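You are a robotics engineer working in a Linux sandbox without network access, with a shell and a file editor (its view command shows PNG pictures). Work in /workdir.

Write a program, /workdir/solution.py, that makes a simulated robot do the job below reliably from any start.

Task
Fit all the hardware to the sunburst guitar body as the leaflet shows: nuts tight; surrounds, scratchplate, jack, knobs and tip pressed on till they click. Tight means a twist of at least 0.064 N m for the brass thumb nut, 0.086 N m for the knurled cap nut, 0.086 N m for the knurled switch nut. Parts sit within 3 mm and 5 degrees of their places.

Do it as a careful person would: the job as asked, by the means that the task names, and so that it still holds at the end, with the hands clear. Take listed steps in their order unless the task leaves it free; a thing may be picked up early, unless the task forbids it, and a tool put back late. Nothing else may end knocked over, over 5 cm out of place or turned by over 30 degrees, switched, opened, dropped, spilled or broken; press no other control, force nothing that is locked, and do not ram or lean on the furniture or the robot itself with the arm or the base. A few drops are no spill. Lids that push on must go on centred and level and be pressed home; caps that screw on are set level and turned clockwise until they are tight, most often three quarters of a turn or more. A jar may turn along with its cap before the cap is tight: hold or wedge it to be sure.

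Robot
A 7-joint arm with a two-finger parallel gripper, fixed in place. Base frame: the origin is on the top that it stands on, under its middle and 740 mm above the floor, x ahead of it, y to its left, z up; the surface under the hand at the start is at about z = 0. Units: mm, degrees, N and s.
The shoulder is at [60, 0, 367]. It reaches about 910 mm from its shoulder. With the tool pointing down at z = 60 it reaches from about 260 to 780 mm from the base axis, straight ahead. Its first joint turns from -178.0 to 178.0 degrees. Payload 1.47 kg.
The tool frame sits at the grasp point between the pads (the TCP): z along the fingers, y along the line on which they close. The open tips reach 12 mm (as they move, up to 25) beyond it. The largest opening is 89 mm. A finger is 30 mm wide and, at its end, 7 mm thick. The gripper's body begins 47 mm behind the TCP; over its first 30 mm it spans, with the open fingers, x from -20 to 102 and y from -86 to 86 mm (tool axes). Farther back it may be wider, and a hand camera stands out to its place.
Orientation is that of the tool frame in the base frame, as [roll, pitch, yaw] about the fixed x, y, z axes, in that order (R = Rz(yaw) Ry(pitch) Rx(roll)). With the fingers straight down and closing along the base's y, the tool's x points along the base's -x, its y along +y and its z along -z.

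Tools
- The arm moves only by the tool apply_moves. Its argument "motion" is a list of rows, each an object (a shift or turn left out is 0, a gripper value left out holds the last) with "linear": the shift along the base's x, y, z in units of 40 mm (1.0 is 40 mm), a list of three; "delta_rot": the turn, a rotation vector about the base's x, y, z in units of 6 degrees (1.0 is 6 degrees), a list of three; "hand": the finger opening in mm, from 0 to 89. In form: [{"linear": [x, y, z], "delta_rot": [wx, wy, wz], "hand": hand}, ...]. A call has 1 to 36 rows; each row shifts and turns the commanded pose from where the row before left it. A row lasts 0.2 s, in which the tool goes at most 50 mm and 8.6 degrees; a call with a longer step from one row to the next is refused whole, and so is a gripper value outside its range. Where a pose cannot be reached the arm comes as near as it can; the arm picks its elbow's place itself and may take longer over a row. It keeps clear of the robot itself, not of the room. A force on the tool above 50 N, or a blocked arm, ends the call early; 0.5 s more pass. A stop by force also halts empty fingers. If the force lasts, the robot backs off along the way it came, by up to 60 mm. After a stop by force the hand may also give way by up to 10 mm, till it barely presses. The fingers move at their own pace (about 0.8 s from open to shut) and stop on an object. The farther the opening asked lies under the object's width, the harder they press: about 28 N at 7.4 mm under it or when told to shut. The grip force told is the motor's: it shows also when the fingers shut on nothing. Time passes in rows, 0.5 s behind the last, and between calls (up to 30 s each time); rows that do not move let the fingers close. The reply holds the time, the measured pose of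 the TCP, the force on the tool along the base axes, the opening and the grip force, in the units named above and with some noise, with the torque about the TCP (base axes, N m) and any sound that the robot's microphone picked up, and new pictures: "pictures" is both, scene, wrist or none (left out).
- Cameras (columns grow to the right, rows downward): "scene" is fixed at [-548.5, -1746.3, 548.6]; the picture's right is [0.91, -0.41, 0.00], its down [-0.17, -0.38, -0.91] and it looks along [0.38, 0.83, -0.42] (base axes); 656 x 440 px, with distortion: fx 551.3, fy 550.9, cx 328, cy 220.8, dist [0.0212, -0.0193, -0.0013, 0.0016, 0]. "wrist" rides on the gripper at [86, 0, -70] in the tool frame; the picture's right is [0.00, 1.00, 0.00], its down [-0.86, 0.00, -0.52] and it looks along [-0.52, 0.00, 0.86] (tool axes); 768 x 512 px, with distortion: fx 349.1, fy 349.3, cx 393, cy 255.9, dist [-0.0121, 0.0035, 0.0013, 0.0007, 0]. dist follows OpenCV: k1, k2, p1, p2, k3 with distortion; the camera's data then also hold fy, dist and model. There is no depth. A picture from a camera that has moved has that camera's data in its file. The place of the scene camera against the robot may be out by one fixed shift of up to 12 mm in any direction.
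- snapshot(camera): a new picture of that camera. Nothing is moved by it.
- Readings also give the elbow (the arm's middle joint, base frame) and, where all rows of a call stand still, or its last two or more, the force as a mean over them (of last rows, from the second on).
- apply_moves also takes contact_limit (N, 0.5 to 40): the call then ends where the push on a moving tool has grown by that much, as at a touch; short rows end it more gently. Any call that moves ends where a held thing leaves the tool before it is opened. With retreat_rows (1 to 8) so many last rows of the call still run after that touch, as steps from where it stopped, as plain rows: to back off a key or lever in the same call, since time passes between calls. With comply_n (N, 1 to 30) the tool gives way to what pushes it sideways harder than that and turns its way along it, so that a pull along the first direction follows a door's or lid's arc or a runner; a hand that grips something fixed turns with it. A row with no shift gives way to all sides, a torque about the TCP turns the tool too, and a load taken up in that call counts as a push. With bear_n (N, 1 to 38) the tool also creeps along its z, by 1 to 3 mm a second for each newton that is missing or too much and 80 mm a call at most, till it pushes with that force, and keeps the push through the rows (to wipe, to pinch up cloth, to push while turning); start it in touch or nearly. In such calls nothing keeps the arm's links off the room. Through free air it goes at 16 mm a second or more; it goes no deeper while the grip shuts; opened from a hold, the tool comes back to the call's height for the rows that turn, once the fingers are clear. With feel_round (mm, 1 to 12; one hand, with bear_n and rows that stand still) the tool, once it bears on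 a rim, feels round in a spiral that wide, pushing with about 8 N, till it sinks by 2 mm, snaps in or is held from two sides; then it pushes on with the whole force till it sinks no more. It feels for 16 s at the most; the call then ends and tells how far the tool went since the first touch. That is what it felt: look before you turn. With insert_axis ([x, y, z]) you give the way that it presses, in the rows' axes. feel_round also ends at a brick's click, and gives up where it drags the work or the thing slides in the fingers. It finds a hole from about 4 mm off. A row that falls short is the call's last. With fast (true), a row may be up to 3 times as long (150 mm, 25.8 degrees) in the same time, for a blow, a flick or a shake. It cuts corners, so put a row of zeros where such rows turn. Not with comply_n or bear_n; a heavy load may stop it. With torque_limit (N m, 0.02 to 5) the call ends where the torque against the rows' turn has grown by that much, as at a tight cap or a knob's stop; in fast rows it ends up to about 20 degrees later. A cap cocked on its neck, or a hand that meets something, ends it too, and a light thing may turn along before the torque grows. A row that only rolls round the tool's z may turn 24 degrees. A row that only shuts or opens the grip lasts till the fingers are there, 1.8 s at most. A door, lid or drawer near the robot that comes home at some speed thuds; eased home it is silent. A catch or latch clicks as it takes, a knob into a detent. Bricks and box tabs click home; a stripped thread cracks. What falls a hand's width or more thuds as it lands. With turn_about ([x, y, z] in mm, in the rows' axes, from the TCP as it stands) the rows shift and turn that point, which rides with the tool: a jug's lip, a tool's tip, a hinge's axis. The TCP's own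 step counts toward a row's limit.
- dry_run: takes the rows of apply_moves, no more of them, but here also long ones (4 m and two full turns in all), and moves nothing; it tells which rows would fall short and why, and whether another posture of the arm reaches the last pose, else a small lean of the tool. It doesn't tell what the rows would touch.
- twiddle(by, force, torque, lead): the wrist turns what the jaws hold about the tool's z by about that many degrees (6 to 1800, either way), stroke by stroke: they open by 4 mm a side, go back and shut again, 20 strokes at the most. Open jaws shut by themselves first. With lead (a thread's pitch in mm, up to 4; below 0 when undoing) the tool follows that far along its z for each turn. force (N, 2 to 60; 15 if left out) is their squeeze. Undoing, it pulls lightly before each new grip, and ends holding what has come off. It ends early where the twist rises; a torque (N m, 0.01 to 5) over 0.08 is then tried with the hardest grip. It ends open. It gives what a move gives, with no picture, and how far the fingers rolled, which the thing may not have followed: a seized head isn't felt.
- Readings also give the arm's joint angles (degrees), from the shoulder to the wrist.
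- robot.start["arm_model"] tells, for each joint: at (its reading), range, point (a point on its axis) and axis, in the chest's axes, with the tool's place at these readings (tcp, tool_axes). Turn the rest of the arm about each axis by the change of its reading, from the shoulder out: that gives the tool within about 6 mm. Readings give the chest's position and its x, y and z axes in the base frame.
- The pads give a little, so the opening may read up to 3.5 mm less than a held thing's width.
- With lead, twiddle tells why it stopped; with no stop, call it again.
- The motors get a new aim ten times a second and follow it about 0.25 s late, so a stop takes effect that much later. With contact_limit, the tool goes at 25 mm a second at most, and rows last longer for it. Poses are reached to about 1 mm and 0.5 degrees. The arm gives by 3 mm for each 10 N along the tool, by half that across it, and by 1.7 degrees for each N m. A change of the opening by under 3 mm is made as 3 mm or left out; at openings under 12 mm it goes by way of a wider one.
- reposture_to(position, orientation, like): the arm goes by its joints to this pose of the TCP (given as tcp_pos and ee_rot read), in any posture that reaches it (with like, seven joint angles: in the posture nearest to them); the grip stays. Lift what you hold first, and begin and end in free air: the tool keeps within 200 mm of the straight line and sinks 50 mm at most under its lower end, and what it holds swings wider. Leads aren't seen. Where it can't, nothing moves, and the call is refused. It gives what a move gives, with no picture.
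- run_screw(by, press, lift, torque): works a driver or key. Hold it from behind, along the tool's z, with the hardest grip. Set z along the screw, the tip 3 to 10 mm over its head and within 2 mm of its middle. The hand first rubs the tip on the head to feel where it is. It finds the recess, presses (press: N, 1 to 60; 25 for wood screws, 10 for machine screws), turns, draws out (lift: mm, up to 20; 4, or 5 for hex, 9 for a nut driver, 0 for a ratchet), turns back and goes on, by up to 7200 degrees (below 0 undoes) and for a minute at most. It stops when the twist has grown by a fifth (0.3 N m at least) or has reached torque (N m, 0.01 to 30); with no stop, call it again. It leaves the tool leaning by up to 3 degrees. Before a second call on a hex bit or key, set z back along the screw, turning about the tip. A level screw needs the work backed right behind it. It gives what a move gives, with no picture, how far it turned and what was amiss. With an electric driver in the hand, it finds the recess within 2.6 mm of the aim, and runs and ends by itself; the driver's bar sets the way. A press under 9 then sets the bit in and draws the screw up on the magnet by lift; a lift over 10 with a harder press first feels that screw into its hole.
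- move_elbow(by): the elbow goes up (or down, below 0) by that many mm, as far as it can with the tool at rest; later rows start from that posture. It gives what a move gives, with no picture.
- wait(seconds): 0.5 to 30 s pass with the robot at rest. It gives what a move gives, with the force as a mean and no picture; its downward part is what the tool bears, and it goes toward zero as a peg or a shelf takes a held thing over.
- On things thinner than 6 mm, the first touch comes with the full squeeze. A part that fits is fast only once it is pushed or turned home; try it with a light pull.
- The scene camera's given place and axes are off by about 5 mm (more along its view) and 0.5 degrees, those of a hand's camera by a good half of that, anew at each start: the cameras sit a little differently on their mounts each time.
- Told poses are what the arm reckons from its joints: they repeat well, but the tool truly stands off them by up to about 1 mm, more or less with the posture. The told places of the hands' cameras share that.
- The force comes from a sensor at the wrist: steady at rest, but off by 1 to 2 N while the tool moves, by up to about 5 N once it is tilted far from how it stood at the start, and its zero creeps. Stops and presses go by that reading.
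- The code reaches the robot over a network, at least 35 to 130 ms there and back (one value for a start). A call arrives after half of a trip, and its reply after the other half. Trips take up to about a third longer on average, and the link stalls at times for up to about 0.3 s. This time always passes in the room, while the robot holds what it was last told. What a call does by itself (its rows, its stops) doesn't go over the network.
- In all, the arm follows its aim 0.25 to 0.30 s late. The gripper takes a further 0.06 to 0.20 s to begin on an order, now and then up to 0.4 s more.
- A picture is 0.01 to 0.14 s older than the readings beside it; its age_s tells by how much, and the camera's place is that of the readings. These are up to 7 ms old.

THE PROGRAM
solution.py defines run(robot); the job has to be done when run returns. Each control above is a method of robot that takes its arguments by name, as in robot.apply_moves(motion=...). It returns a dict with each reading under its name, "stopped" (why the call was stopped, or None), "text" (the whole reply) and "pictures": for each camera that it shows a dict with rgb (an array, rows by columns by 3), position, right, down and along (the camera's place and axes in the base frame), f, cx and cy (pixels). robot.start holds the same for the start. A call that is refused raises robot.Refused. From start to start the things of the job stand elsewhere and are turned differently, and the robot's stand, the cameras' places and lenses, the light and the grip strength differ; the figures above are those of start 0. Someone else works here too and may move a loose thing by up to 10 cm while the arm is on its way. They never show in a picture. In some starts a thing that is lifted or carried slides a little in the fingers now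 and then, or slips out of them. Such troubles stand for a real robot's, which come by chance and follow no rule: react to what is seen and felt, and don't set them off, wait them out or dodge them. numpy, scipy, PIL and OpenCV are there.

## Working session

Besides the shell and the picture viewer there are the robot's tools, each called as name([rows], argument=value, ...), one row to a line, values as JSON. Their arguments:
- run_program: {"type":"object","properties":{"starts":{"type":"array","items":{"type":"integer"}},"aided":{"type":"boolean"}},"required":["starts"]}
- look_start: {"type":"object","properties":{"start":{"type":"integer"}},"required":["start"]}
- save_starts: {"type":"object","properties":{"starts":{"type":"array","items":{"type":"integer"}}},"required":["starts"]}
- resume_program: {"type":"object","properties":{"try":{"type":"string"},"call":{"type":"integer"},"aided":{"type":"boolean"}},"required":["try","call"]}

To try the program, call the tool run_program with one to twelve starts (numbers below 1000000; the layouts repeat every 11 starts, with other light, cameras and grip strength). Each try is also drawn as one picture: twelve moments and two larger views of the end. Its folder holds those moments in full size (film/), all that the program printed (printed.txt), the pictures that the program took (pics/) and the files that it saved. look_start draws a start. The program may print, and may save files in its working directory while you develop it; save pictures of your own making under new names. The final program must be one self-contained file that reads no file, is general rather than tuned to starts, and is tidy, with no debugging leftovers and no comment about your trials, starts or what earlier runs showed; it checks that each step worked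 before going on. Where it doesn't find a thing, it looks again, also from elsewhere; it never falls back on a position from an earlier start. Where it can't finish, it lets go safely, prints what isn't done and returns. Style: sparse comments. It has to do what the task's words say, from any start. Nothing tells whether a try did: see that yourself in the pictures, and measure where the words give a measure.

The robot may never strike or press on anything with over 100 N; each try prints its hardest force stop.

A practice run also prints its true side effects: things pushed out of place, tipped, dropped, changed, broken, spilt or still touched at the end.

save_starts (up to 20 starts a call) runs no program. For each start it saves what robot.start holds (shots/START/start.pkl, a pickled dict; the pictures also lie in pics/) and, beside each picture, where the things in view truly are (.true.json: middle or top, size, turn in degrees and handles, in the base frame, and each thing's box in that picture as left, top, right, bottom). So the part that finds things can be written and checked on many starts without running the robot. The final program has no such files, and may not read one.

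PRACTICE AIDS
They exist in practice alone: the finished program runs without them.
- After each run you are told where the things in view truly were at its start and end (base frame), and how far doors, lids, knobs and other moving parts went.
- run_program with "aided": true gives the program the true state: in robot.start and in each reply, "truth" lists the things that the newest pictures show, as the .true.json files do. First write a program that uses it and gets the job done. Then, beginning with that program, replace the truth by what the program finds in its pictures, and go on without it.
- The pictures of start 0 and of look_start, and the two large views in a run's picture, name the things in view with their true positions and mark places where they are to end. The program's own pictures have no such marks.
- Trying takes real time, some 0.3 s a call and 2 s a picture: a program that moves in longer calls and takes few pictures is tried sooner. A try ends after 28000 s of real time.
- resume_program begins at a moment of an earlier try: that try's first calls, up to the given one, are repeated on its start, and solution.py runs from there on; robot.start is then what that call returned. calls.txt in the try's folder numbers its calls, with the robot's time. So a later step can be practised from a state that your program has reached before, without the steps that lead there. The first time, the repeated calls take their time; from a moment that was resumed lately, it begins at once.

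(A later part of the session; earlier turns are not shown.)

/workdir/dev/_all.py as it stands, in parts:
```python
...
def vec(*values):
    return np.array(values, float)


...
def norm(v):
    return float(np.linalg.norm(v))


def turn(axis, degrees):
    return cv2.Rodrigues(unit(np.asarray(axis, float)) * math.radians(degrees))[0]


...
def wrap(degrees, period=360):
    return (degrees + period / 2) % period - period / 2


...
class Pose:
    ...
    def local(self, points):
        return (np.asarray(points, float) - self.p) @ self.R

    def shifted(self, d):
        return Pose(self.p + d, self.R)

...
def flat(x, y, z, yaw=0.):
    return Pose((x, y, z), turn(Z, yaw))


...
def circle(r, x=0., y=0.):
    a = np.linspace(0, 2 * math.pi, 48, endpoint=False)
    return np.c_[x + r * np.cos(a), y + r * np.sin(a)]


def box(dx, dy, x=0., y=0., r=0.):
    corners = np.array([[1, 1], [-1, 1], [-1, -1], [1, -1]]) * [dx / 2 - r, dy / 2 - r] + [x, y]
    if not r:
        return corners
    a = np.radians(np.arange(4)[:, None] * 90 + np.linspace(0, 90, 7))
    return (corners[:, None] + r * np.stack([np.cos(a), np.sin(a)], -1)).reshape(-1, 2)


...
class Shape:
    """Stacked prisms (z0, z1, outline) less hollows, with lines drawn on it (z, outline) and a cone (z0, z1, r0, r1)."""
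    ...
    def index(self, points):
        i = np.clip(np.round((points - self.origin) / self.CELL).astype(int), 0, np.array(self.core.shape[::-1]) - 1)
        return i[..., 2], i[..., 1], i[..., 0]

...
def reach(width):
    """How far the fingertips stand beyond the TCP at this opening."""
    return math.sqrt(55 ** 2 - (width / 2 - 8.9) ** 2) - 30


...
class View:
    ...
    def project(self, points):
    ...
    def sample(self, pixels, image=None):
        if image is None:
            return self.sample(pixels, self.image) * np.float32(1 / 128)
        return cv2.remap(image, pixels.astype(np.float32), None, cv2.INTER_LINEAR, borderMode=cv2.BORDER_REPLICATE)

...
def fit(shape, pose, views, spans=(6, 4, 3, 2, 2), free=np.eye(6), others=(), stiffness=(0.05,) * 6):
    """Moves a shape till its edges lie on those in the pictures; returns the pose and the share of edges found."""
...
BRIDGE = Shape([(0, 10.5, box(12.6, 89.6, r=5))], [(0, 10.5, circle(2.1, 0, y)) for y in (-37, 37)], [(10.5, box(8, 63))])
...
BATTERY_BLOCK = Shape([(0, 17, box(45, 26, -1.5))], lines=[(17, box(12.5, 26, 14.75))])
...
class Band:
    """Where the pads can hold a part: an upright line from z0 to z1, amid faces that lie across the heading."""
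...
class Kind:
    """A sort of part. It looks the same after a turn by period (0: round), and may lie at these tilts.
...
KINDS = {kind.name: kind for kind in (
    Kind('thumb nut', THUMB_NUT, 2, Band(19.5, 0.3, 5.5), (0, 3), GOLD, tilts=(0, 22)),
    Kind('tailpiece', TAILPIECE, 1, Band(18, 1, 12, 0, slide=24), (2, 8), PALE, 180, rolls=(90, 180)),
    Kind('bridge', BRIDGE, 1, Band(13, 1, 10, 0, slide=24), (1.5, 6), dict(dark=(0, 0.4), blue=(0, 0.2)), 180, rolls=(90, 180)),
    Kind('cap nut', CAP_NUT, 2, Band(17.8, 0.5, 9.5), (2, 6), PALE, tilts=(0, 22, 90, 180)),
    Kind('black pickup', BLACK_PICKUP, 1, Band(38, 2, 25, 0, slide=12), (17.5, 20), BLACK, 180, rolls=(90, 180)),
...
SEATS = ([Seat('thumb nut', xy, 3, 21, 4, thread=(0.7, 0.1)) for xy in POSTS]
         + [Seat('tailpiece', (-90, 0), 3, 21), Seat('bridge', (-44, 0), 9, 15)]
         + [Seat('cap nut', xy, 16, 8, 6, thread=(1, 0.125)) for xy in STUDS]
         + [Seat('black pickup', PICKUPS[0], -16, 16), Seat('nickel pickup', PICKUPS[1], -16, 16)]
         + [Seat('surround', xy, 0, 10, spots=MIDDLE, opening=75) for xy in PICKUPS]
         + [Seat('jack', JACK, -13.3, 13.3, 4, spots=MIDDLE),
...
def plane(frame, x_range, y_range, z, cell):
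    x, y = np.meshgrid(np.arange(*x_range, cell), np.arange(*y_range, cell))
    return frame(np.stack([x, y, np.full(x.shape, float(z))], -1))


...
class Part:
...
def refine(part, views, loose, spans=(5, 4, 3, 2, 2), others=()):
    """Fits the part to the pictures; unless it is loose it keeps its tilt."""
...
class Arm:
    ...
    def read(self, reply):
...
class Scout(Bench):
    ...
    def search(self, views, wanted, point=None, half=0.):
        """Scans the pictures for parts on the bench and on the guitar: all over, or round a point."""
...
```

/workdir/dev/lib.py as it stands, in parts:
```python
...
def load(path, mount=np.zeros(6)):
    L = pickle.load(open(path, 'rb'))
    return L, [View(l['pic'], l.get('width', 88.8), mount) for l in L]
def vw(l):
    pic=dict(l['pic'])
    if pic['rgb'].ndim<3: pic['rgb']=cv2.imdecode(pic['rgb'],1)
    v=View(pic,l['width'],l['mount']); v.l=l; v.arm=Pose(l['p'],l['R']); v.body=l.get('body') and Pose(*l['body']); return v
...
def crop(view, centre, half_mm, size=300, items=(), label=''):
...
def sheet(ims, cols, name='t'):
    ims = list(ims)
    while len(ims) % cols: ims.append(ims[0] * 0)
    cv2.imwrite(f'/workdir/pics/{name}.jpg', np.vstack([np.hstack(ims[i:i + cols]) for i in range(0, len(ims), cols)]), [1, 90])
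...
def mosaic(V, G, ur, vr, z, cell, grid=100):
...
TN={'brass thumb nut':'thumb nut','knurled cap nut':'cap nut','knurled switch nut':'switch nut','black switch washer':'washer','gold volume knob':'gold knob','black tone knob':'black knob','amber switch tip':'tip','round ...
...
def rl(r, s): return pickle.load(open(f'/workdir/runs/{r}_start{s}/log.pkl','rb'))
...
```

View /workdir/pics/t.jpg

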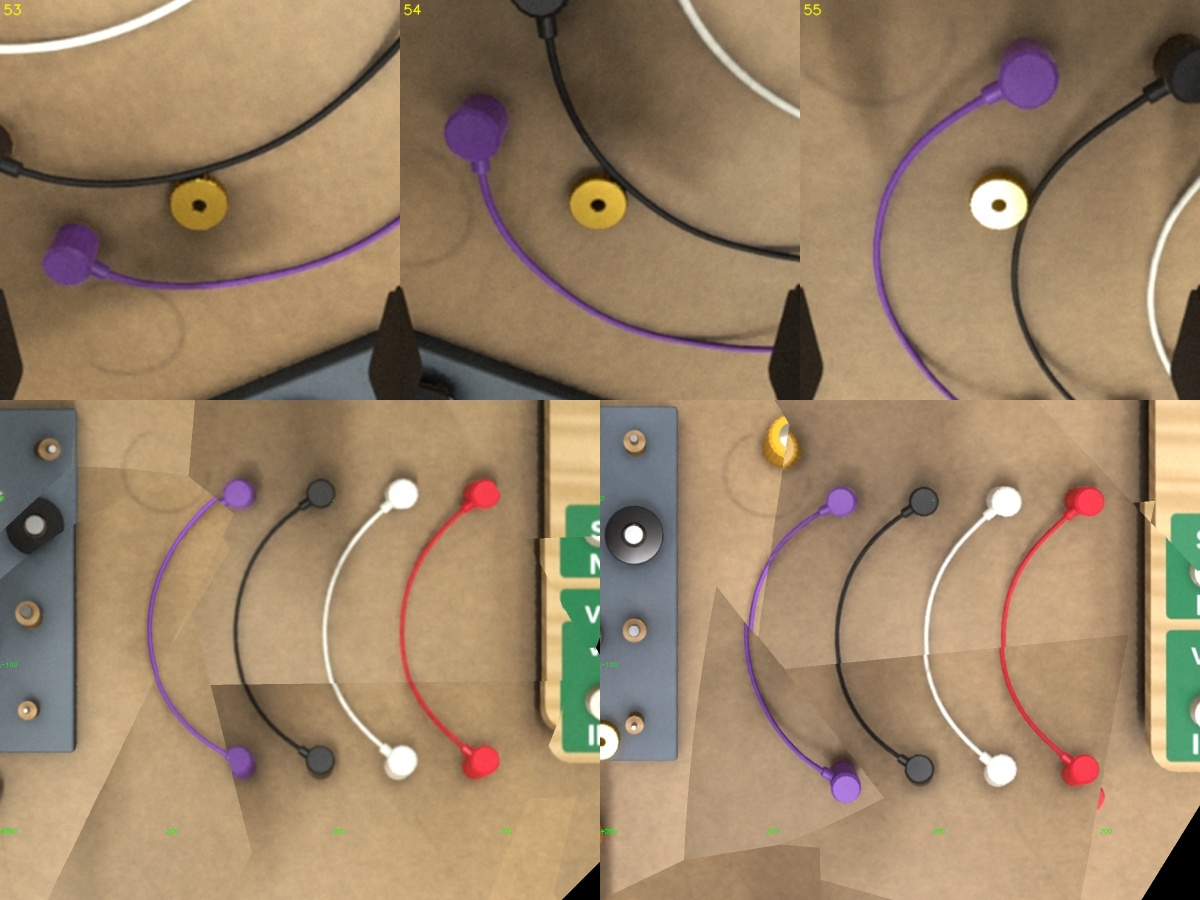

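```bash
cd /workdir; cat > /tmp/v1.py <<'E'
exec(open('/workdir/dev/lib.py').read())
def lead(u, bulge):
    a = np.linspace(-1, 1, 70) * 2 * math.atan(bulge / 80)
    radius = 80 / math.sin(a[-1])
    return np.c_[u - radius * (np.cos(a) - math.cos(a[-1])), radius * np.sin(a) - 78, 4 + 7 * (a / a[-1]) ** 4]
ims=[]
for s in (42,35,37,43):
    L=rl('034',s); V=[vw(l) for l in L[8:33]]; G=V[-1].body
    m=mosaic(V,G,(470,710),(-180,20),2,0.4)
    for u,b in ((544,56),(591,51),(638,45),(685,46)):
        for p in lead(u,b): cv2.circle(m,(int((p[0]-470)/.4),int((20-p[1])/.4)),1,(0,255,0),-1)
    ims.append(m)
sheet(ims,2)
# bridge
for name,sh in (('old',BRIDGE),('new',Shape([(0, 10, box(12.8, 89.6, r=6)), (10, 13.2, box(3, 61))], [(0, 10, circle(2.1, 0, y)) for y in (-37, 37)], [(10, box(8, 63))]))):
  K=Kind('bridge', sh, 1, Band(13, 1, 10, 0, slide=24), (1.5, 6), dict(dark=(0, 0.4), blue=(0, 0.2)), 180, rolls=(90, 180))
  for s,idx in ((42,(67,68,69)),(42,(77,78,79)),(42,(81,82,83)),(42,(91,92,93)),(42,(105,106,107)),(42,(113,114,115)),(42,(118,119,120))):
    L=rl('034',s); V=[vw(L[i]) for i in idx]; t=[t for t in L[idx[-1]]['truth'] if t['name']=='guitar bridge'][0]; out=[]
    for k in [K]+K.toppled:
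      for flip in ((0,180) if k is K.toppled[0] else (0,)):
        best=max((refine(Part(k,flat(*t['centre'][:2],0,y+flip)),V,False,(8,6,4,3,2,2)) for y in range(0,180,10)),key=lambda p:p.score)
        out.append(f'{best.score:.2f} y{best.pose.yaw:.0f} {(vec(*t["centre"])-best.centre)@best.pose.R}')
    print(name,idx[-1],t['tilt'],t['yaw'],' | '.join(out))
E
python3 /tmp/v1.py
```

```text
old 69 0 151.0 0.56 y151 [-0.38  0.5   2.49] | 0.40 y151 [0.27 1.36 1.65] | 0.40 y-29 [-0.73  0.21  1.08] | 0.49 y151 [-0.5   0.55  2.66]
old 79 90 39.0 0.40 y39 [-0.18  0.85  0.98] | 0.45 y39 [ 1.65  0.74 -0.1 ] | 0.57 y-141 [-1.67 -0.67  0.02] | 0.38 y40 [0.34 0.43 1.01]
old 83 90 87.0 0.35 y87 [-0.19  0.26  0.42] | 0.48 y87 [1.11 0.15 0.64] | 0.56 y-93 [-1.35 -0.14  0.22] | 0.28 y86 [-0.19 -0.03  2.11]
old 93 90 86.0 0.35 y86 [-0.2   1.21  0.13] | 0.46 y86 [0.89 0.41 1.06] | 0.51 y-94 [-1.25 -0.44  0.28] | 0.30 y85 [0.08 0.49 3.15]
old 107 90 -46.0 0.24 y132 [-1.43  1.78  1.45] | 0.45 y134 [-1.94 -0.08  0.74] | 0.47 y-46 [1.72 0.24 0.14] | 0.26 y136 [-0.16 -0.81  0.22]
old 115 90 -56.0 0.33 y123 [-1.65 -0.28  1.6 ] | 0.44 y124 [-1.63  0.93  0.59] | 0.51 y-56 [ 1.81 -0.85  0.49] | 0.33 y123 [-1.59 -0.26  1.54]
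old 120 90 -56.0 0.30 y123 [-1.66  0.1   1.93] | 0.36 y123 [-1.19  0.76 -0.11] | 0.48 y-56 [ 1.83 -0.58  0.09] | 0.32 y125 [-0.75 -0.51 -0.3 ]
new 69 0 151.0 0.48 y151 [-0.37  0.24  0.69] | 0.39 y151 [-0.27  3.16  3.78] | 0.44 y-29 [ 1.01 -1.29  1.34] | 0.48 y151 [-0.5   0.3   4.11]
new 79 90 39.0 0.36 y39 [ 3.17  2.25 -3.09] | 0.36 y40 [2.84 0.57 0.15] | 0.57 y-141 [-0.27 -0.85 -0.05] | 0.33 y40 [ 0.53 -1.    2.43]
new 83 90 87.0 0.28 y87 [-0.31  0.09 -1.81] | 0.29 y85 [1.37 0.16 1.41] | 0.68 y-93 [ 0.42 -0.12  0.99] | 0.35 y87 [-0.5   0.02  1.73]
new 93 90 86.0 0.19 y88 [-0.92  0.23  1.24] | 0.32 y85 [2.12 0.58 0.57] | 0.64 y-94 [ 0.46 -0.5   0.83] | 0.29 y87 [-0.68  0.47  2.7 ]
new 107 90 -46.0 0.19 y129 [-0.3   0.98  0.61] | 0.52 y134 [ 0.09 -0.19 -0.38] | 0.29 y-48 [ 1.74  0.47 -0.69] | 0.37 y134 [ 0.55 -0.21 -1.22]
new 115 90 -56.0 0.21 y120 [-0.64  0.42  0.97] | 0.47 y124 [-0.72  1.    1.24] | 0.37 y-57 [ 2.27 -0.99  0.05] | 0.36 y124 [-1.76 -0.19  2.9 ]
new 120 90 -56.0 0.20 y120 [-0.25 -0.15  0.02] | 0.49 y124 [-0.86  1.06  1.23] | 0.31 y-54 [ 1.92 -0.28 -0.87] | 0.36 y124 [-1.75  0.12  2.75]
```

View /workdir/pics/t.jpg

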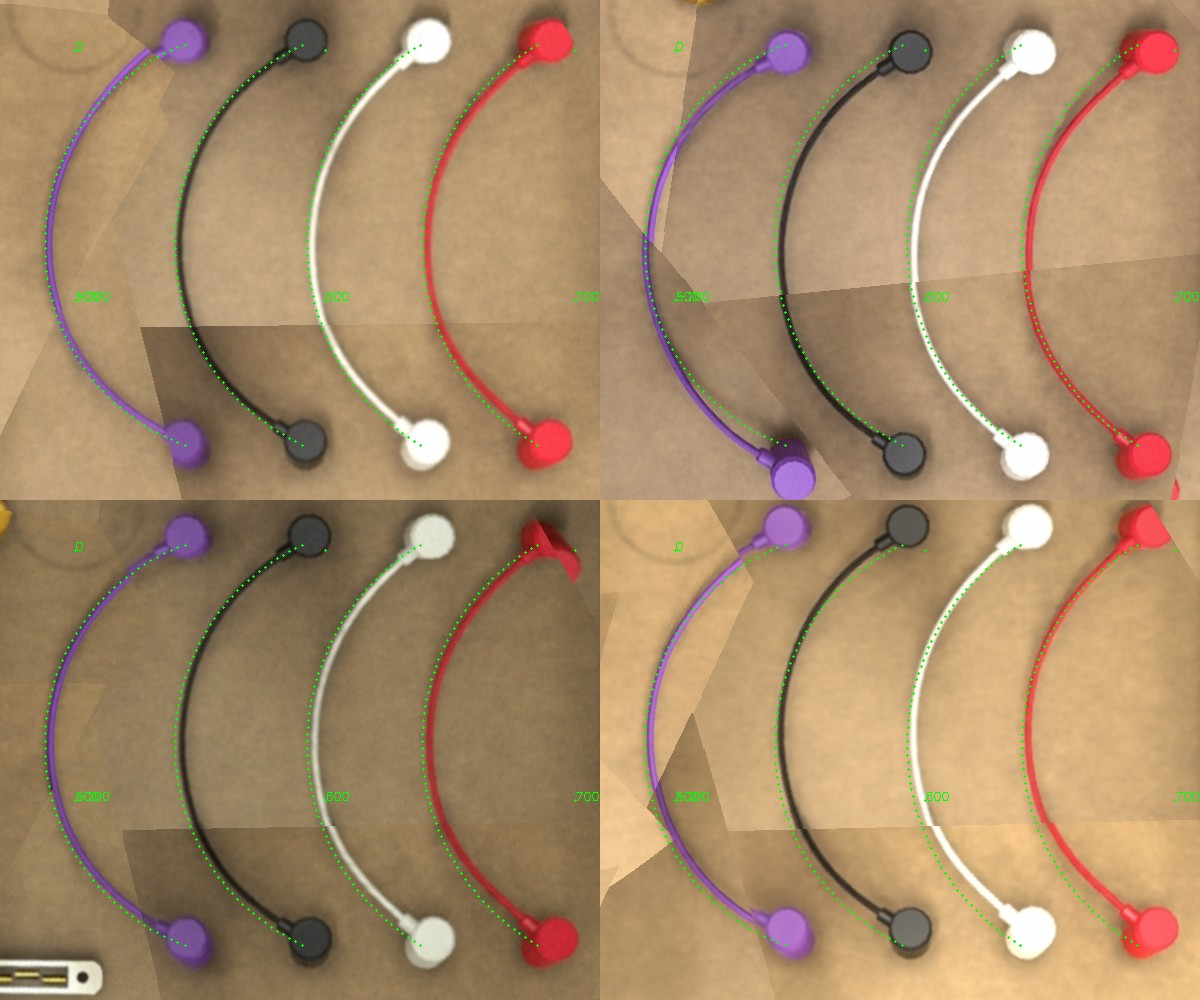

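```bash
cd /workdir; cat > /tmp/v1.py <<'E'
exec(open('/workdir/dev/lib.py').read())
D=[]
for s in (35,36,37,38,41,42,43):
    L=rl('034',s); m=re.search(r'inspect v(\d+) bridge  \[',open(f'/workdir/runs/034_start{s}/out.txt').read()); i=int(m.group(1))
    V=[vw(l) for l in L[i-2:i+1]]; t=[t for t in L[i]['truth'] if t['name']=='guitar bridge'][0]; D.append((s,V,t))
    m=re.findall(r'aim v(\d+) held',open(f'/workdir/runs/034_start{s}/out.txt').read().split('== bridge')[-1].split('== cap')[0])
pickle.dump([(s,[v.l for v in V],t) for s,V,t in D],open('/tmp/br.pkl','wb'))
ims=[]
for s,V,t in D:
    P=flat(*t['centre'][:2],0,t['yaw']); p=refine(Part(KINDS['bridge'],P),V,False,(6,4,3,2,2)); print(s,p.score,P.local(p.pose.p))
    v=V[1]; g=plane(flat(*p.pose.p[:2],0,p.pose.yaw),(-12,12),(-50,50),13,0.125); ims.append(v.sample(v.project(g),v.rgb)[::-1,:,::-1].copy())
sheet(ims,7)
E
python3 /tmp/v1.py
```

```text
35 0.4811101120316577 [-0.87  1.86  0.02]
36 0.6481774431007379 [ 0.79  0.92 -0.57]
37 0.6626426961748089 [ 0.14  0.18 -0.38]
38 0.2961565877805381 [-0.13  1.79  1.08]
41 0.6870474610911905 [-0.91 -0.17 -0.95]
42 0.558278708225883 [ 0.37 -0.5  -0.74]
43 0.5998072456401352 [-0.85  0.71 -0.33]
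```

View /workdir/pics/t.jpg

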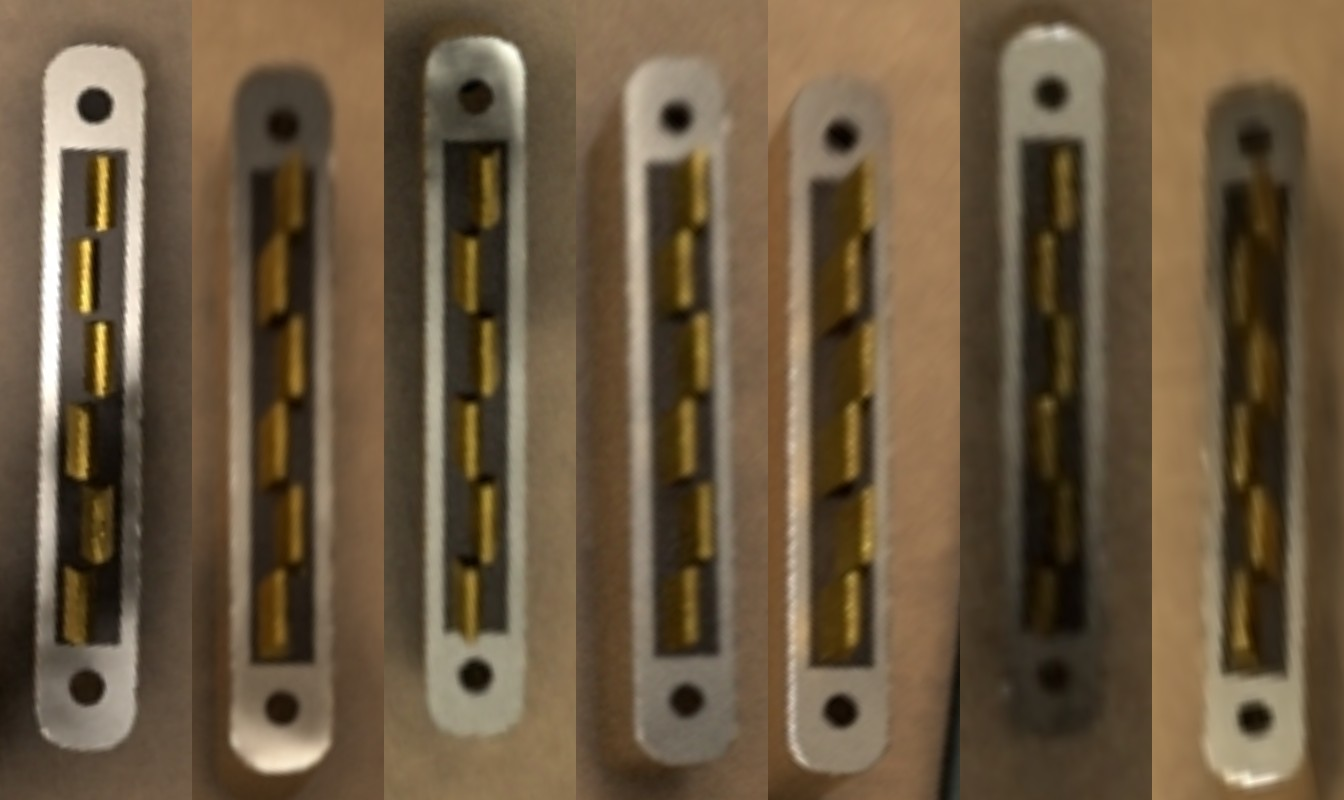

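```bash
cd /workdir; cat > /tmp/v1.py <<'E'
exec(open('/workdir/dev/lib.py').read())
D=[(s,[vw(l) for l in Ls],t) for s,Ls,t in pickle.load(open('/tmp/br.pkl','rb'))]
def mk(h,th,r=5.,w=12.8,top=13.2): return Shape([(0, h, box(w, 89.6, r=r))]+[(h,top,box(th,9.4,1.1*(-1)**n,26-10.4*n)) for n in range(6)], [(0, h, circle(2.1, 0, y)) for y in (-37, 37)], [(h, box(8, 62))])
for name,sh in (('old',BRIDGE),('10 2.2',mk(10,2.2)),('9.5 2',mk(9.5,2)),('10 1.6',mk(10,1.6)),('10 2 12.6',mk(10,2,top=12.6)),('9 2 12.6',mk(9,2,top=12.6))):
  K=Kind('bridge', sh, 1, Band(13, 1, 10, 0, slide=24), (1.5, 6), {}, 180, rolls=(90, 180)); o=[]
  for s,V,t in D:
    P=flat(*t['centre'][:2],0,t['yaw']); R=[refine(Part(K,P@Pose((0,dy,0))),V,False,(8,6,4,3,2,2)) for dy in (0,-4,4,-8,8,-12,12)]
    b=max(R,key=lambda p:p.score); far=[p.score for p in R if norm(p.pose.p-b.pose.p)>2.5]
    u=refine(Part(K.toppled[1],P),V,False,(8,6,4,3,2,2))
    o.append(f'{b.score:.2f}/{max(far+[0]):.2f}/{u.score:.2f} y{P.local(b.pose.p)[1]:.1f} z{b.pose.p[2]:.1f}')
  print(name,' | '.join(o))
E
python3 /tmp/v1.py; grep -A3 '== bridge' runs/034_start3[58]/out.txt | cut -c1-170 | head -24
```

```text
old 0.48/0.38/0.48 y1.9 z0.0 | 0.65/0.51/0.56 y0.9 z-0.6 | 0.66/0.52/0.59 y0.2 z-0.4 | 0.42/0.30/0.38 y1.6 z1.9 | 0.69/0.56/0.65 y-0.2 z-1.0 | 0.56/0.41/0.49 y-0.5 z-0.7 | 0.60/0.46/0.38 y0.7 z-0.3
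10 2.2 0.45/0.33/0.49 y2.0 z0.3 | 0.59/0.44/0.60 y0.9 z-0.2 | 0.58/0.45/0.63 y0.3 z0.1 | 0.33/0.31/0.38 y1.8 z1.0 | 0.60/0.44/0.68 y-0.2 z-0.5 | 0.49/0.35/0.50 y-0.5 z-0.4 | 0.50/0.40/0.33 y0.5 z0.2
9.5 2 0.45/0.35/0.49 y2.0 z0.6 | 0.57/0.44/0.60 y0.9 z0.2 | 0.59/0.44/0.63 y0.2 z0.5 | 0.33/0.31/0.38 y1.9 z1.3 | 0.57/0.42/0.43 y-0.2 z-0.2 | 0.49/0.37/0.50 y-0.3 z0.1 | 0.50/0.42/0.34 y0.5 z0.6
10 1.6 0.45/0.35/0.49 y1.9 z0.3 | 0.60/0.45/0.60 y0.9 z-0.2 | 0.60/0.42/0.63 y0.2 z-0.0 | 0.32/0.31/0.38 y1.8 z1.4 | 0.60/0.48/0.68 y-0.2 z-0.6 | 0.50/0.37/0.50 y-0.5 z-0.4 | 0.51/0.39/0.33 y0.6 z0.1
10 2 12.6 0.46/0.35/0.49 y1.9 z0.4 | 0.59/0.46/0.60 y0.9 z-0.1 | 0.58/0.44/0.63 y0.2 z0.1 | 0.33/0.32/0.38 y1.8 z1.4 | 0.59/0.47/0.68 y-0.2 z-0.5 | 0.51/0.37/0.50 y-0.5 z-0.3 | 0.52/0.40/0.34 y0.6 z0.2
9 2 12.6 0.45/0.35/0.49 y2.0 z1.1 | 0.58/0.45/0.59 y0.9 z0.7 | 0.60/0.45/0.63 y0.2 z1.0 | 0.30/0.30/0.39 y-8.7 z1.6 | 0.57/0.42/0.64 y-0.2 z0.3 | 0.49/0.36/0.49 y-0.3 z0.5 | 0.49/0.41/0.39 y0.5 z1.1
runs/034_start35/out.txt:== bridge
runs/034_start35/out.txt-  inspect v65 bridge  [324.  236.9   8.8] t0 s0.52 [true-est [-2.1  4.9 -1.8] t0]
runs/034_start35/out.txt-  take bridge lean 0>0 roll -133 bite 8.5 w12.8 miss [-0.3  0.  -0. ]
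runs/034_start35/out.txt-  aim v67 held [-0.2 -1.2 26.4] t0.1 s0.56 [true-est [ 2.1 -6.1 -2.1] t1] body [-0.7  0.4] 0.17 s0.62
--
runs/034_start35/out.txt:== bridge
runs/034_start35/out.txt-  inspect v77 bridge  [ -51.7 -263.3    5.2] t0 s0.57 [true-est [1.2 0.  1.8] t0]
runs/034_start35/out.txt-  take bridge lean 0>0 roll -89 bite 8.5 w12.8 miss [0.  0.  0.1]
runs/034_start35/out.txt-  aim v79 held [-0.  -0.9 26.7] t0.4 s0.70 [true-est [1.2 0.7 1.1] t0] body [-0.6  0.5] 0.18 s0.63
--
runs/034_start38/out.txt:== bridge
runs/034_start38/out.txt-  inspect v57 bridge  [248.4 -90.1   5.2] t0 s0.59 [true-est [2.1 2.4 1.8] t0]
runs/034_start38/out.txt-  take bridge lean 0>0 roll 31 bite 8.5 w13.2 miss [ 0.1  0.  -0. ]
runs/034_start38/out.txt-  aim v59 held [-12.7  -0.9  26. ] t0.4 s0.67 [true-est [-1.   2.4  1.2] t0] body [0.3 0.7] 0.08 s0.59
```

```bash
cd /workdir; for s in 35 36 37 38 41 42 43; do grep -h 'aim v' runs/034_start$s/out.txt | awk -v s=$s '{for(i=1;i<=NF;i++) if($i ~ /^s0\./){sc=substr($i,2); break}} sc<0.45{print s, $0}' | cut -c1-130; done | head -50; grep -n -B4 -A3 '!!' runs/034_start41/out.txt | cut -c1-150 | head -60
```

```text
35   aim v118 held [ 1.  -1.1 41.2] t0.5 s0.44 [true-est [1.8 0.4 1. ] t0] body [-0.3 -1.6] 0.39 s0.68
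35   aim v226 held [ 1.5 -0.1 29.7] t0.1 s0.21 [true-est [ 0.8 -0.6 -1.1] t0] body [ 0.5 -1.2] -0.10 s0.58
35   aim v227 held [ 1.8 -0.8 29.8] t0.1 s0.33 [true-est [ 1.5 -0.5 -1.6] t0] body [ 0.4 -1.2] -0.21 s0.53
37   aim v128 held [-0.5 -0.7 35.6] t0.1 s0.36  body [-1.4 -2.2] 0.69 s0.71
37   aim v129 held [-0.2 -0.6 35.7] t0.4 s0.35  body [-1.6 -2.4] 0.66 s0.61
37   aim v144 held [ 0.7 -0.6 36.4] t0.2 s0.44 [true-est [1.5 0.8 0.6] t0] body [-175.4   -5. ] 0.41 s0.50
37   aim v208 held [ 0.3 -0.7 29.1] t0.2 s0.41 [true-est [0.4 0.9 0.5] t0] body [-41.9  -2.6] 1.31 s0.47
37   aim v215 held [ 0.9 -0.8 28.6] t0.1 s0.43 [true-est [0.5 1.1 0.1] t1] body [-41.5  -2.7] 1.13 s0.44
37   aim v233 held [ 0.5 -0.5 29.9] t0.1 s0.27 [true-est [ 0.8  0.3 -0.2] t0] body [-41.3  -2.8] 1.36 s0.54
37   aim v234 held [ 0.2 -0.4 29.9] t0.1 s0.41 [true-est [ 0.6  1.3 -0. ] t0] body [-41.4  -3.1] 1.41 s0.47
38   aim v112 held [-0.5 -0.8 41.5] t0.1 s0.42 [true-est [ 0.1  1.4 -0.9] t1] body [-0.4 -0.3] 0.22 s0.56
38   aim v140 held [ 0.1 -1.1 35.2] t0.2 s0.37  body [ 0.7 -0.8] 0.20 s0.56
38   aim v141 held [ 0.  -1.4 35.4] t0.3 s0.34  body [1.2 0.7] 0.04 s0.55
38   aim v167 held [36.2  3.6 30.4] t0.1 s0.27 [true-est [-1.3  0.9 -1.3] t0] body [-121.2   -1.2] 2.18 s0.49
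38   aim v212 held [-1.6 -0.4 28.9] t0.1 s0.40 [true-est [-1.5  2.7  0.4] t0] body [-1.5  6.8] 4.37 s0.48
38   aim v219 held [-0.5 -1.  28.8] t0.0 s0.44  body [-0.6  8.1] 4.27 s0.42
38   aim v252 held [-0.2 -0.7 30. ] t0.2 s0.33 [true-est [ 0.4  2.7 -0.2] t0] body [-0.9  4.2] 4.28 s0.48
38   aim v253 held [ 0.4 -0.8 30.2] t0.1 s0.38 [true-est [ 0.3  3.4 -0.2] t0] body [-1.   4.3] 4.23 s0.51
41   aim v95 held [-1.1  0.4 41.3] t0.1 s0.27 [true-est [-0.7  1.1 -3.4] t0] body [ 0.7 -1. ] 0.10 s0.61
41   aim v96 held [-1.   0.7 41.3] t0.1 s0.25 [true-est [-0.6  1.2 -3.8] t0] body [ 0.6 -0.9] 0.10 s0.55
41   aim v135 held [-1.4 -0.2 24. ] t0.2 s0.38 [true-est [ 0.2  1.8 -5.7] t0] body [69.1 -0.3] 0.61 s0.54
41   aim v136 held [-1.5 -0.3 23.8] t0.3 s0.38 [true-est [ 0.4  1.4 -4.8] t0] body [68.6 -0.4] 0.70 s0.48
41   aim v137 held [-1.4 -0.4 23.9] t0.1 s0.38 [true-est [-0.3  1.6 -5.7] t0] body [69.1 -0.5] 0.64 s0.55
41   aim v138 held [-1.3 -0.5 23.7] t0.1 s0.37 [true-est [ 0.2  1.4 -5.2] t0] body [68.5 -0.4] 0.70 s0.51
41   aim v139 held [-1.4 -0.6 23.6] t0.1 s0.38 [true-est [ 0.   1.4 -5.6] t0] body [68.6 -0.8] 0.66 s0.54
41   aim v140 held [-0.9 -0.5 23.8] t0.1 s0.37 [true-est [ 0.3  0.3 -5.5] t0] body [68.8 -0.3] 0.66 s0.51
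41   aim v154 held [-1.  -0.1 35.3] t0.1 s0.42  body [69.1 -1.7] 0.63 s0.65
41   aim v155 held [-0.8 -0.  35.6] t0.1 s0.42  body [69.  -1.5] 0.58 s0.55
41   aim v225 held [-1.  -0.2 28.4] t0.3 s0.36  body [ 0.8 -3.5] 0.34 s0.49
41   aim v226 held [-1.8 -0.4 28. ] t0.3 s0.33 [true-est [-53.7   9.4 -29. ] t0] body [ 0.9 -3.8] 0.30 s0.43
41   aim v244 held [-0.9  0.3 30.3] t0.1 s0.27 [true-est [-0.6  0.6 -0.2] t0] body [ 0.8 -2.6] 0.36 s0.53
41   aim v245 held [-0.9  0.5 30.4] t0.1 s0.42 [true-est [-0.8  0.6  0.8] t0] body [ 0.3 -2.2] 0.17 s0.54
42   aim v147 held [ 0.6  0.1 26.8] t3.3 s0.34 [true-est [ 0.7 -6.1  6.8] t17] body [0.3 0.7] 0.10 s0.54
42   aim v148 held [ 1.  -0.3 26.9] t0.3 s0.33 [true-est [-0.1 -6.6  5.7] t13] body [0.4 0.4] 0.05 s0.51
42   aim v210 held [ 0.7 -0.6 41.9] t0.3 s0.25 [true-est [-0.1  0.6 -2.6] t0] body [-89.   -3.1] 0.33 s0.66
43   aim v133 held [-0.5 -0.1 34.7] t0.1 s0.43  body [-0.3 -6.4] -0.31 s0.74
43   aim v134 held [-0.7 -0.1 34.6] t0.1 s0.43  body [ 0.3 -6.6] -0.36 s0.64
43   aim v143 held [-0.1  0.8 35.9] t0.1 s0.43 [true-est [3.5 0.8 0.1] t0] body [-116.8   -6. ] -1.15 s0.60
43   aim v144 held [ 0.   1.2 35.8] t0.1 s0.39 [true-est [ 3.9  1.  -0.2] t0] body [-117.1   -6.2] -1.09 s0.55
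43   aim v207 held [ 0.3 -0.  28.9] t0.2 s0.43  body [ 2.6 -6.5] -0.56 s0.52
43   aim v214 held [ 0.7 -0.3 29.4] t0.2 s0.28 [true-est [ 0.1  0.8 -0.2] t0] body [ 1.2 -6.8] -0.33 s0.51
43   aim v215 held [ 0.4  0.5 29.4] t0.2 s0.39 [true-est [-0.2  0.8 -0.5] t0] body [ 1.  -6.9] -0.42 s0.49
67-  inspect v93 black pickup  [-382.9   58.3   12.9] t0 s0.55 [true-est [ 0.1 -0.3  0.1] t0]
68-  take black pickup lean 0>0 roll -78 bite 7.5 w38.0 miss [-0.1  0.  -0.1]
69-  aim v95 held [-1.1  0.4 41.3] t0.1 s0.27 [true-est [-0.7  1.1 -3.4] t0] body [ 0.7 -1. ] 0.10 s0.61
70-  aim v96 held [-1.   0.7 41.3] t0.1 s0.25 [true-est [-0.6  1.2 -3.8] t0] body [ 0.6 -0.9] 0.10 s0.55
71:  !! leave t1447 v96: the black pickup is stuck
72-  spot_guitar [ 0.4 -2.1 45. ] 0.0
73-  look_about v102 [ 1. -3.  0.] missing []
74-== black pickup
--
109-  aim v137 held [-1.4 -0.4 23.9] t0.1 s0.38 [true-est [-0.3  1.6 -5.7] t0] body [69.1 -0.5] 0.64 s0.55
110-  aim v138 held [-1.3 -0.5 23.7] t0.1 s0.37 [true-est [ 0.2  1.4 -5.2] t0] body [68.5 -0.4] 0.70 s0.51
111-  aim v139 held [-1.4 -0.6 23.6] t0.1 s0.38 [true-est [ 0.   1.4 -5.6] t0] body [68.6 -0.8] 0.66 s0.54
112-  aim v140 held [-0.9 -0.5 23.8] t0.1 s0.37 [true-est [ 0.3  0.3 -5.5] t0] body [68.8 -0.3] 0.66 s0.51
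113:  !! insert t1776 v140: the surround does not go onto its seat
114-  lay [ 450.2 -270.4    9.5] t0
115-  spot_guitar [69.  -1.1 45. ] 0.6
116-== surround
```

```bash
cd /workdir; cat > /tmp/h0.py <<'E'
exec(open('/workdir/dev/lib.py').read())
D=[]
for r,s in [('034',s) for s in (35,36,37,38,39,41,42,43)]+[('032',23),('032',29)]:
    L=rl(r,s)
    for i,l in enumerate(L):
        if l['tag']=='aim' and l['held'] and L[i-1]['tag']!='aim' and l['width']>5:
            n,p,R=l['held']; c=(Pose(l['p'],l['R'])@Pose(p,R))(KINDS[n].shape.centre)
            T=[t for t in l['truth'] or [] if TN.get(t['name'])==n and norm(vec(*t['centre'])-c)<25]
            D.append((s,i,{k:v for k,v in l.items() if k!='truth'},T and T[0]))
pickle.dump(D,open('/tmp/held.pkl','wb')); print(len(D))
E
python3 /tmp/h0.py; cat > /tmp/h1.py <<'E'
exec(open('/workdir/dev/lib.py').read())
for s,i,l,t in pickle.load(open('/tmp/held.pkl','rb')):
    v=vw(l); n,p,R=l['held']; K=KINDS[n]; tool=v.arm; P=tool@Pose(p,R)
    free = np.kron(np.eye(2), tool.R.T)[[0, 1, 2, 4, 5] if K.period else [0, 1, 2]]
    def f(dx,dz,a):
        S=tool@Pose((dx,0,dz+reach(K.band.width)),turn(Y,a))@Pose((0,0,-reach(K.band.width)))@Pose(p,R)
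        q,sc=fit(K.shape,S,[v],(6,4,3,2,2),free,stiffness=(2,2,12,15,15,15)); return sc,(q(K.shape.centre)-P(K.shape.centre))@tool.R,q.tilt,(dx,dz,a)
    b=f(0,0,0); alt=max([f(0,3,0),f(0,6,0),f(0,9,0),f(6,0,0),f(-6,0,0)]+[f(0,0,a) for a in (-12,12) if K.period],key=lambda r:r[0])
    tr=(vec(*t['centre'])-P(K.shape.centre))@tool.R if t else np.zeros(3)*np.nan
    if alt[0]>b[0]*1.04 or abs(tr[2])>2.5 or b[0]<0.3: print(s,i,n,f'{b[0]:.2f}',b[1].round(1),f'| {alt[0]:.2f}',alt[1].round(1),f't{alt[2]:.0f}',alt[3],'| true',tr.round(1),t and t['tilt'])
E
python3 /tmp/h1.py
```

```text
167
35 67 bridge 0.56 [ 0.1 -1.2 -0. ] | 0.66 [-4.8 -1.2  0.2] t0 (-6, 0, 0) | true [-6.   0.9  2. ] 1
35 86 cap nut 0.18 [0.9 0.3 0.2] | 0.61 [-0.3 -0.6  2.8] t0 (0, 3, 0) | true [1.1 0.8 1.3] 0
35 164 battery 0.51 [ 0.4 -0.3  0.5] | 0.63 [-1.3 -0.   2.5] t0 (0, 3, 0) | true [-1.9  0.4 -0.2] 0
35 178 washer 0.61 [ 0.1 -1.   0.4] | 0.69 [-1.6 -1.1  2.2] t0 (0, 3, 0) | true [-0.5  0.1  0.8] 0
35 226 tip 0.21 [ 0.9 -0.1  0.2] | 0.37 [-0.7 -0.7  2.9] t0 (0, 3, 0) | true [0.2 0.5 1.3] 0
37 144 battery 0.44 [ 0.2 -0.6  0.6] | 0.63 [-1.7 -0.3  2.6] t0 (0, 3, 0) | true [-1.3  0.2 -0. ] 0
37 180 washer 0.52 [-0.1 -0.6  0.2] | 0.57 [-1.9 -0.7  2.1] t0 (0, 3, 0) | true [-0.   0.6  1. ] 0
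37 233 tip 0.27 [ 0.5 -0.5  0.1] | 0.17 [-6.1 -0.8 -0. ] t0 (-6, 0, 0) | true [0.6 0.4 0.3] 0
38 157 battery 0.55 [-0.  -0.6  0.4] | 0.60 [-1.7 -0.9  2.3] t0 (0, 3, 0) | true [-0.2  1.8  0.4] 1
38 167 scratchplate 0.27 [ 0.8 -1.2 -0.4] | 0.29 [ 0.2  0.6 -7.7] t12 (0, 0, 12) | true [-0.5 -2.1  0.9] 0
41 38 thumb nut 0.74 [1.2 0.4 0.4] | 0.78 [-0.9  0.4  2.7] t0 (0, 3, 0) | true [-1.1 -0.1  2.4] 0
41 95 black pickup 0.27 [-1.   0.4 -0.2] | 0.49 [0.  0.5 3. ] t0 (0, 3, 0) | true [ 0.  -0.3  3.2] 0
41 135 surround 0.38 [-1.3 -0.2 -0.6] | 0.61 [0.6 0.7 3.8] t0 (0, 3, 0) | true [ 0.5 -0.   5.1] 0
41 244 tip 0.27 [-0.7  0.3 -0.1] | 0.22 [-6.3 -0.2 -0.1] t0 (-6, 0, 0) | true [-0.1 -0.3  0.1] 0
42 143 bridge 0.48 [-0.2 -0.6 -0. ] | 0.63 [ 6.9 -0.6  0.3] t0 (6, 0, 0) | true [ 7.4  0.1 -0.1] 2
42 155 bridge 0.66 [ 0.6 -0.5  0.2] | 0.74 [-0.9 -0.5  2.7] t0 (0, 3, 0) | true [ 0.2 -0.2  0.8] 0
42 210 nickel pickup 0.25 [ 0.7 -0.6  0.1] | 0.63 [ 0.6 -0.4  2.8] t0 (0, 3, 0) | true [ 1.3 -0.6  2.7] 0
43 143 battery 0.43 [-0.3  0.8 -0.1] | 0.65 [-0.5  0.8  2.7] t0 (0, 3, 0) | true [ 3.2  0.1 -0.2] 0
43 157 washer 0.60 [-0.3 -0.2  0.2] | 0.64 [-2.  -0.3  2. ] t0 (0, 3, 0) | true [0.4 0.4 0.3] 0
43 214 tip 0.28 [-0.3 -0.3  0. ] | 0.17 [-0.1 -0.5  9. ] t0 (0, 9, 0) | true [0.5 0.  0.2] 0
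23 260 tip 0.26 [-0.9  0.4 -0.1] | 0.24 [ 1.5 -0.   6.2] t0 (0, 6, 0) | true [ 1.6 -0.   0. ] 0
29 57 tailpiece 0.55 [ 0.9 -0.6  0.7] | 0.72 [-0.1 -0.7  2.8] t0 (0, 3, 0) | true [1.2 0.3 1.9] 0
29 109 nickel pickup 0.21 [ 0.3 -0.4  0. ] | 0.65 [-0.3 -1.2  3.3] t0 (0, 3, 0) | true [0.6 0.4 3.6] 0
29 140 battery 0.60 [ 0.1 -0.3  0.3] | 0.66 [-1.8  0.1  2.6] t0 (0, 3, 0) | true [ 1.5 -0.2  0.6] 0
```

```bash
cd /workdir; cat > /tmp/h2.py <<'E'
exec(open('/workdir/dev/lib.py').read())
D=[d for d in pickle.load(open('/tmp/held.pkl','rb')) if d[2]['held'][0]=='battery']
ims=[]
for s,i,l,t in D[:4]:
    v=vw(l); P=v.arm@Pose(*l['held'][1:]); ims.append(crop(v,P(BATTERY_BLOCK.centre),36,300,[(BATTERY_BLOCK,P)]))
for s,i,l,t in D[:4]:
    v=vw(l); P=v.arm@Pose(*l['held'][1:]); ims.append(crop(v,P(BATTERY_BLOCK.centre),36,300))
sheet(ims,4)
for name,sh in [('old',BATTERY_BLOCK)]+[((a,b,h),Shape([(0, h, box(a, b, -1.5))], lines=[(h, box(a/2-10, b, 8.5+(a/2-10)/2))])) for a,b,h in ((45,26,16),(44,25,16.5),(44,25,17),(45,25,16.5),(44.4,24.6,16.4),(45,24,17))]:
    o=[]
    for s,i,l,t in D:
        v=vw(l); tool=v.arm; P=tool@Pose(*l['held'][1:]); free=np.kron(np.eye(2), tool.R.T)[[0, 1, 2, 4, 5]]
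        r=[fit(sh,P.shifted(tool.axis*dz),[v],(6,4,3,2,2),free,stiffness=(2,2,12,15,15,15)) for dz in (0,3)]
        o.append(f'{r[0][1]:.2f}/{r[1][1]:.2f} x{((r[0][0].p-P.p)@tool.R)[0]:.1f}')
    print(name,' | '.join(o))
E
python3 /tmp/h2.py
```

```text
old 0.51/0.63 x0.4 | 0.44/0.63 x0.2 | 0.55/0.60 x0.0 | 0.52/0.20 x-1.0 | 0.43/0.65 x-0.3 | 0.59/0.28 x-0.4 | 0.60/0.66 x0.1
(45, 26, 16) 0.60/0.36 x-0.1 | 0.57/0.54 x-0.3 | 0.58/0.52 x-0.2 | 0.58/0.18 x-2.0 | 0.73/0.59 x0.7 | 0.70/0.29 x-1.1 | 0.71/0.58 x-0.5
(44, 25, 16.5) 0.64/0.28 x0.7 | 0.64/0.59 x0.3 | 0.64/0.30 x0.3 | 0.58/0.21 x-1.7 | 0.61/0.41 x1.3 | 0.59/0.24 x-0.3 | 0.66/0.43 x0.2
(44, 25, 17) 0.68/0.47 x1.1 | 0.61/0.58 x0.6 | 0.69/0.51 x0.4 | 0.46/0.22 x-0.7 | 0.57/0.42 x1.5 | 0.58/0.43 x-0.0 | 0.57/0.40 x0.1
(45, 25, 16.5) 0.57/0.53 x0.5 | 0.53/0.52 x0.3 | 0.62/0.50 x-0.0 | 0.50/0.17 x-1.3 | 0.66/0.63 x0.9 | 0.65/0.27 x-0.7 | 0.69/0.60 x-0.2
(44.4, 24.6, 16.4) 0.61/0.42 x0.5 | 0.59/0.43 x0.1 | 0.63/0.48 x0.1 | 0.53/0.21 x-1.5 | 0.64/0.44 x1.2 | 0.63/0.27 x-0.6 | 0.65/0.45 x0.1
(45, 24, 17) 0.47/0.52 x0.6 | 0.40/0.49 x0.4 | 0.55/0.59 x-0.0 | 0.53/0.16 x-0.8 | 0.41/0.58 x-0.3 | 0.58/0.27 x-0.4 | 0.59/0.55 x0.2
```

View /workdir/pics/t.jpg

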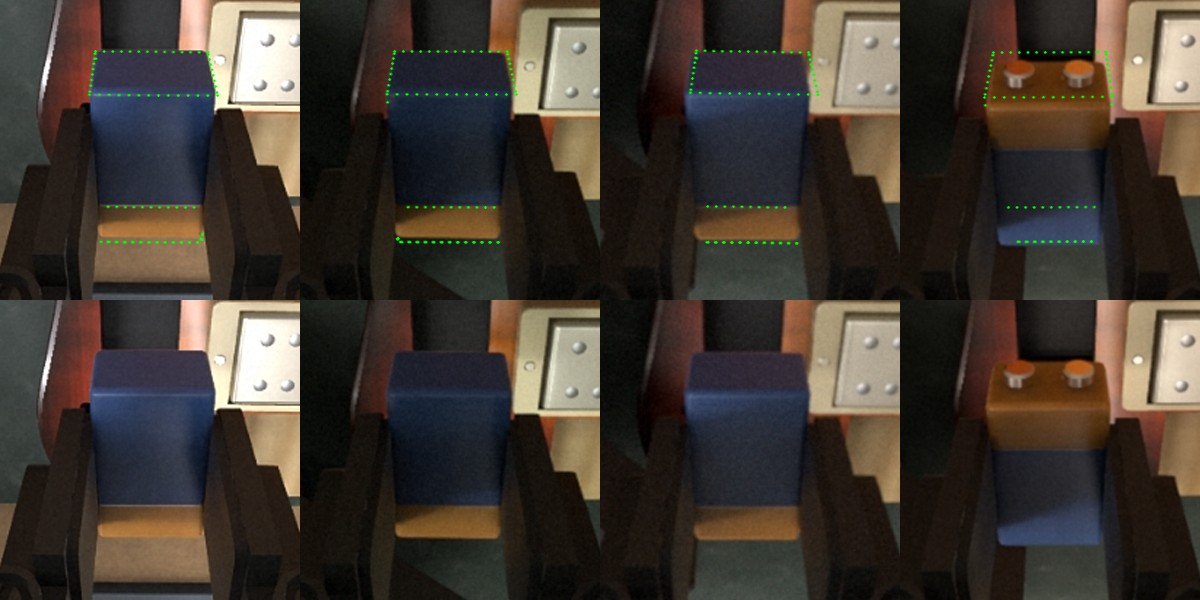

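```bash
cd /workdir; ls runs/034_start41; cat > /tmp/h3.py <<'E'
exec(open('/workdir/dev/lib.py').read())
for r,s in [('034',s) for s in (35,37,38,41,43)]+[('032',23),('032',29)]:
    L=rl(r,s); o={}
    for l in L:
        for t in l['truth'] or []:
            if l['body'] and t['name'] in TN:
                B=Pose(*l['body']); k=TN[t['name']]; p=B.local(t['centre'])
                if KINDS[k].period and l['n']>[S.kind.name for S in SEATS].index(k) and -200<p[0]<200 and abs(p[1])<140: o[k]=round(wrap(t['yaw']-B.yaw)),t['tilt']
    print(s,o)
E
python3 /tmp/h3.py
```

```text
calls.txt
ck.pkl
film
film.png
log.pkl
out.txt
pics
printed.txt
raw.txt
solution.py
35 {'tailpiece': (0, 0), 'bridge': (0, 0), 'black pickup': (-179, 0), 'nickel pickup': (180, 0), 'surround': (180, 0), 'battery': (0, 0), 'scratchplate': (0, 0)}
37 {'tailpiece': (1, 0), 'bridge': (1, 0), 'black pickup': (-179, 0), 'nickel pickup': (1, 0), 'surround': (-179, 0), 'battery': (1, 0), 'scratchplate': (1, 0)}
38 {'tailpiece': (179, 0), 'bridge': (179, 0), 'black pickup': (179, 0), 'nickel pickup': (179, 0), 'surround': (179, 0), 'battery': (0, 0), 'scratchplate': (-1, 0)}
41 {'tailpiece': (-180, 0), 'bridge': (-180, 0), 'black pickup': (-180, 0), 'nickel pickup': (0, 0), 'surround': (0, 0), 'battery': (-180, 0), 'scratchplate': (0, 0)}
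43 {'tailpiece': (0, 0), 'bridge': (180, 0), 'black pickup': (1, 0), 'nickel pickup': (0, 0), 'surround': (1, 0), 'battery': (0, 0), 'scratchplate': (0, 0)}
23 {'tailpiece': (-179, 0), 'bridge': (-179, 0), 'black pickup': (-179, 0), 'nickel pickup': (1, 0), 'surround': (-179, 0), 'battery': (1, 0), 'scratchplate': (1, 0)}
29 {'tailpiece': (0, 0), 'bridge': (-180, 0), 'black pickup': (0, 0), 'nickel pickup': (-180, 0), 'surround': (0, 0), 'battery': (0, 0), 'scratchplate': (0, 0)}
```

```bash
cd /workdir; ls pics | head -40; ls start0 start0/pics; grep -l . runs/00*/log.pkl | head
```

```text
all_wrist.jpg
leaf0.png
leaf1.jpg
leaf2.jpg
leaf3.jpg
t.jpg
t2.jpg
tops.jpg
tray0.jpg
tray3.jpg
tray5.jpg
tray8.jpg
start0:
pics

start0/pics:
000_scene.json
000_scene.png
000_wrist.json
000_wrist.png
runs/003_start1/log.pkl
runs/004_start0/log.pkl
runs/006_start1/log.pkl
runs/007_start2/log.pkl
runs/008_start10/log.pkl
runs/009_start3/log.pkl
```

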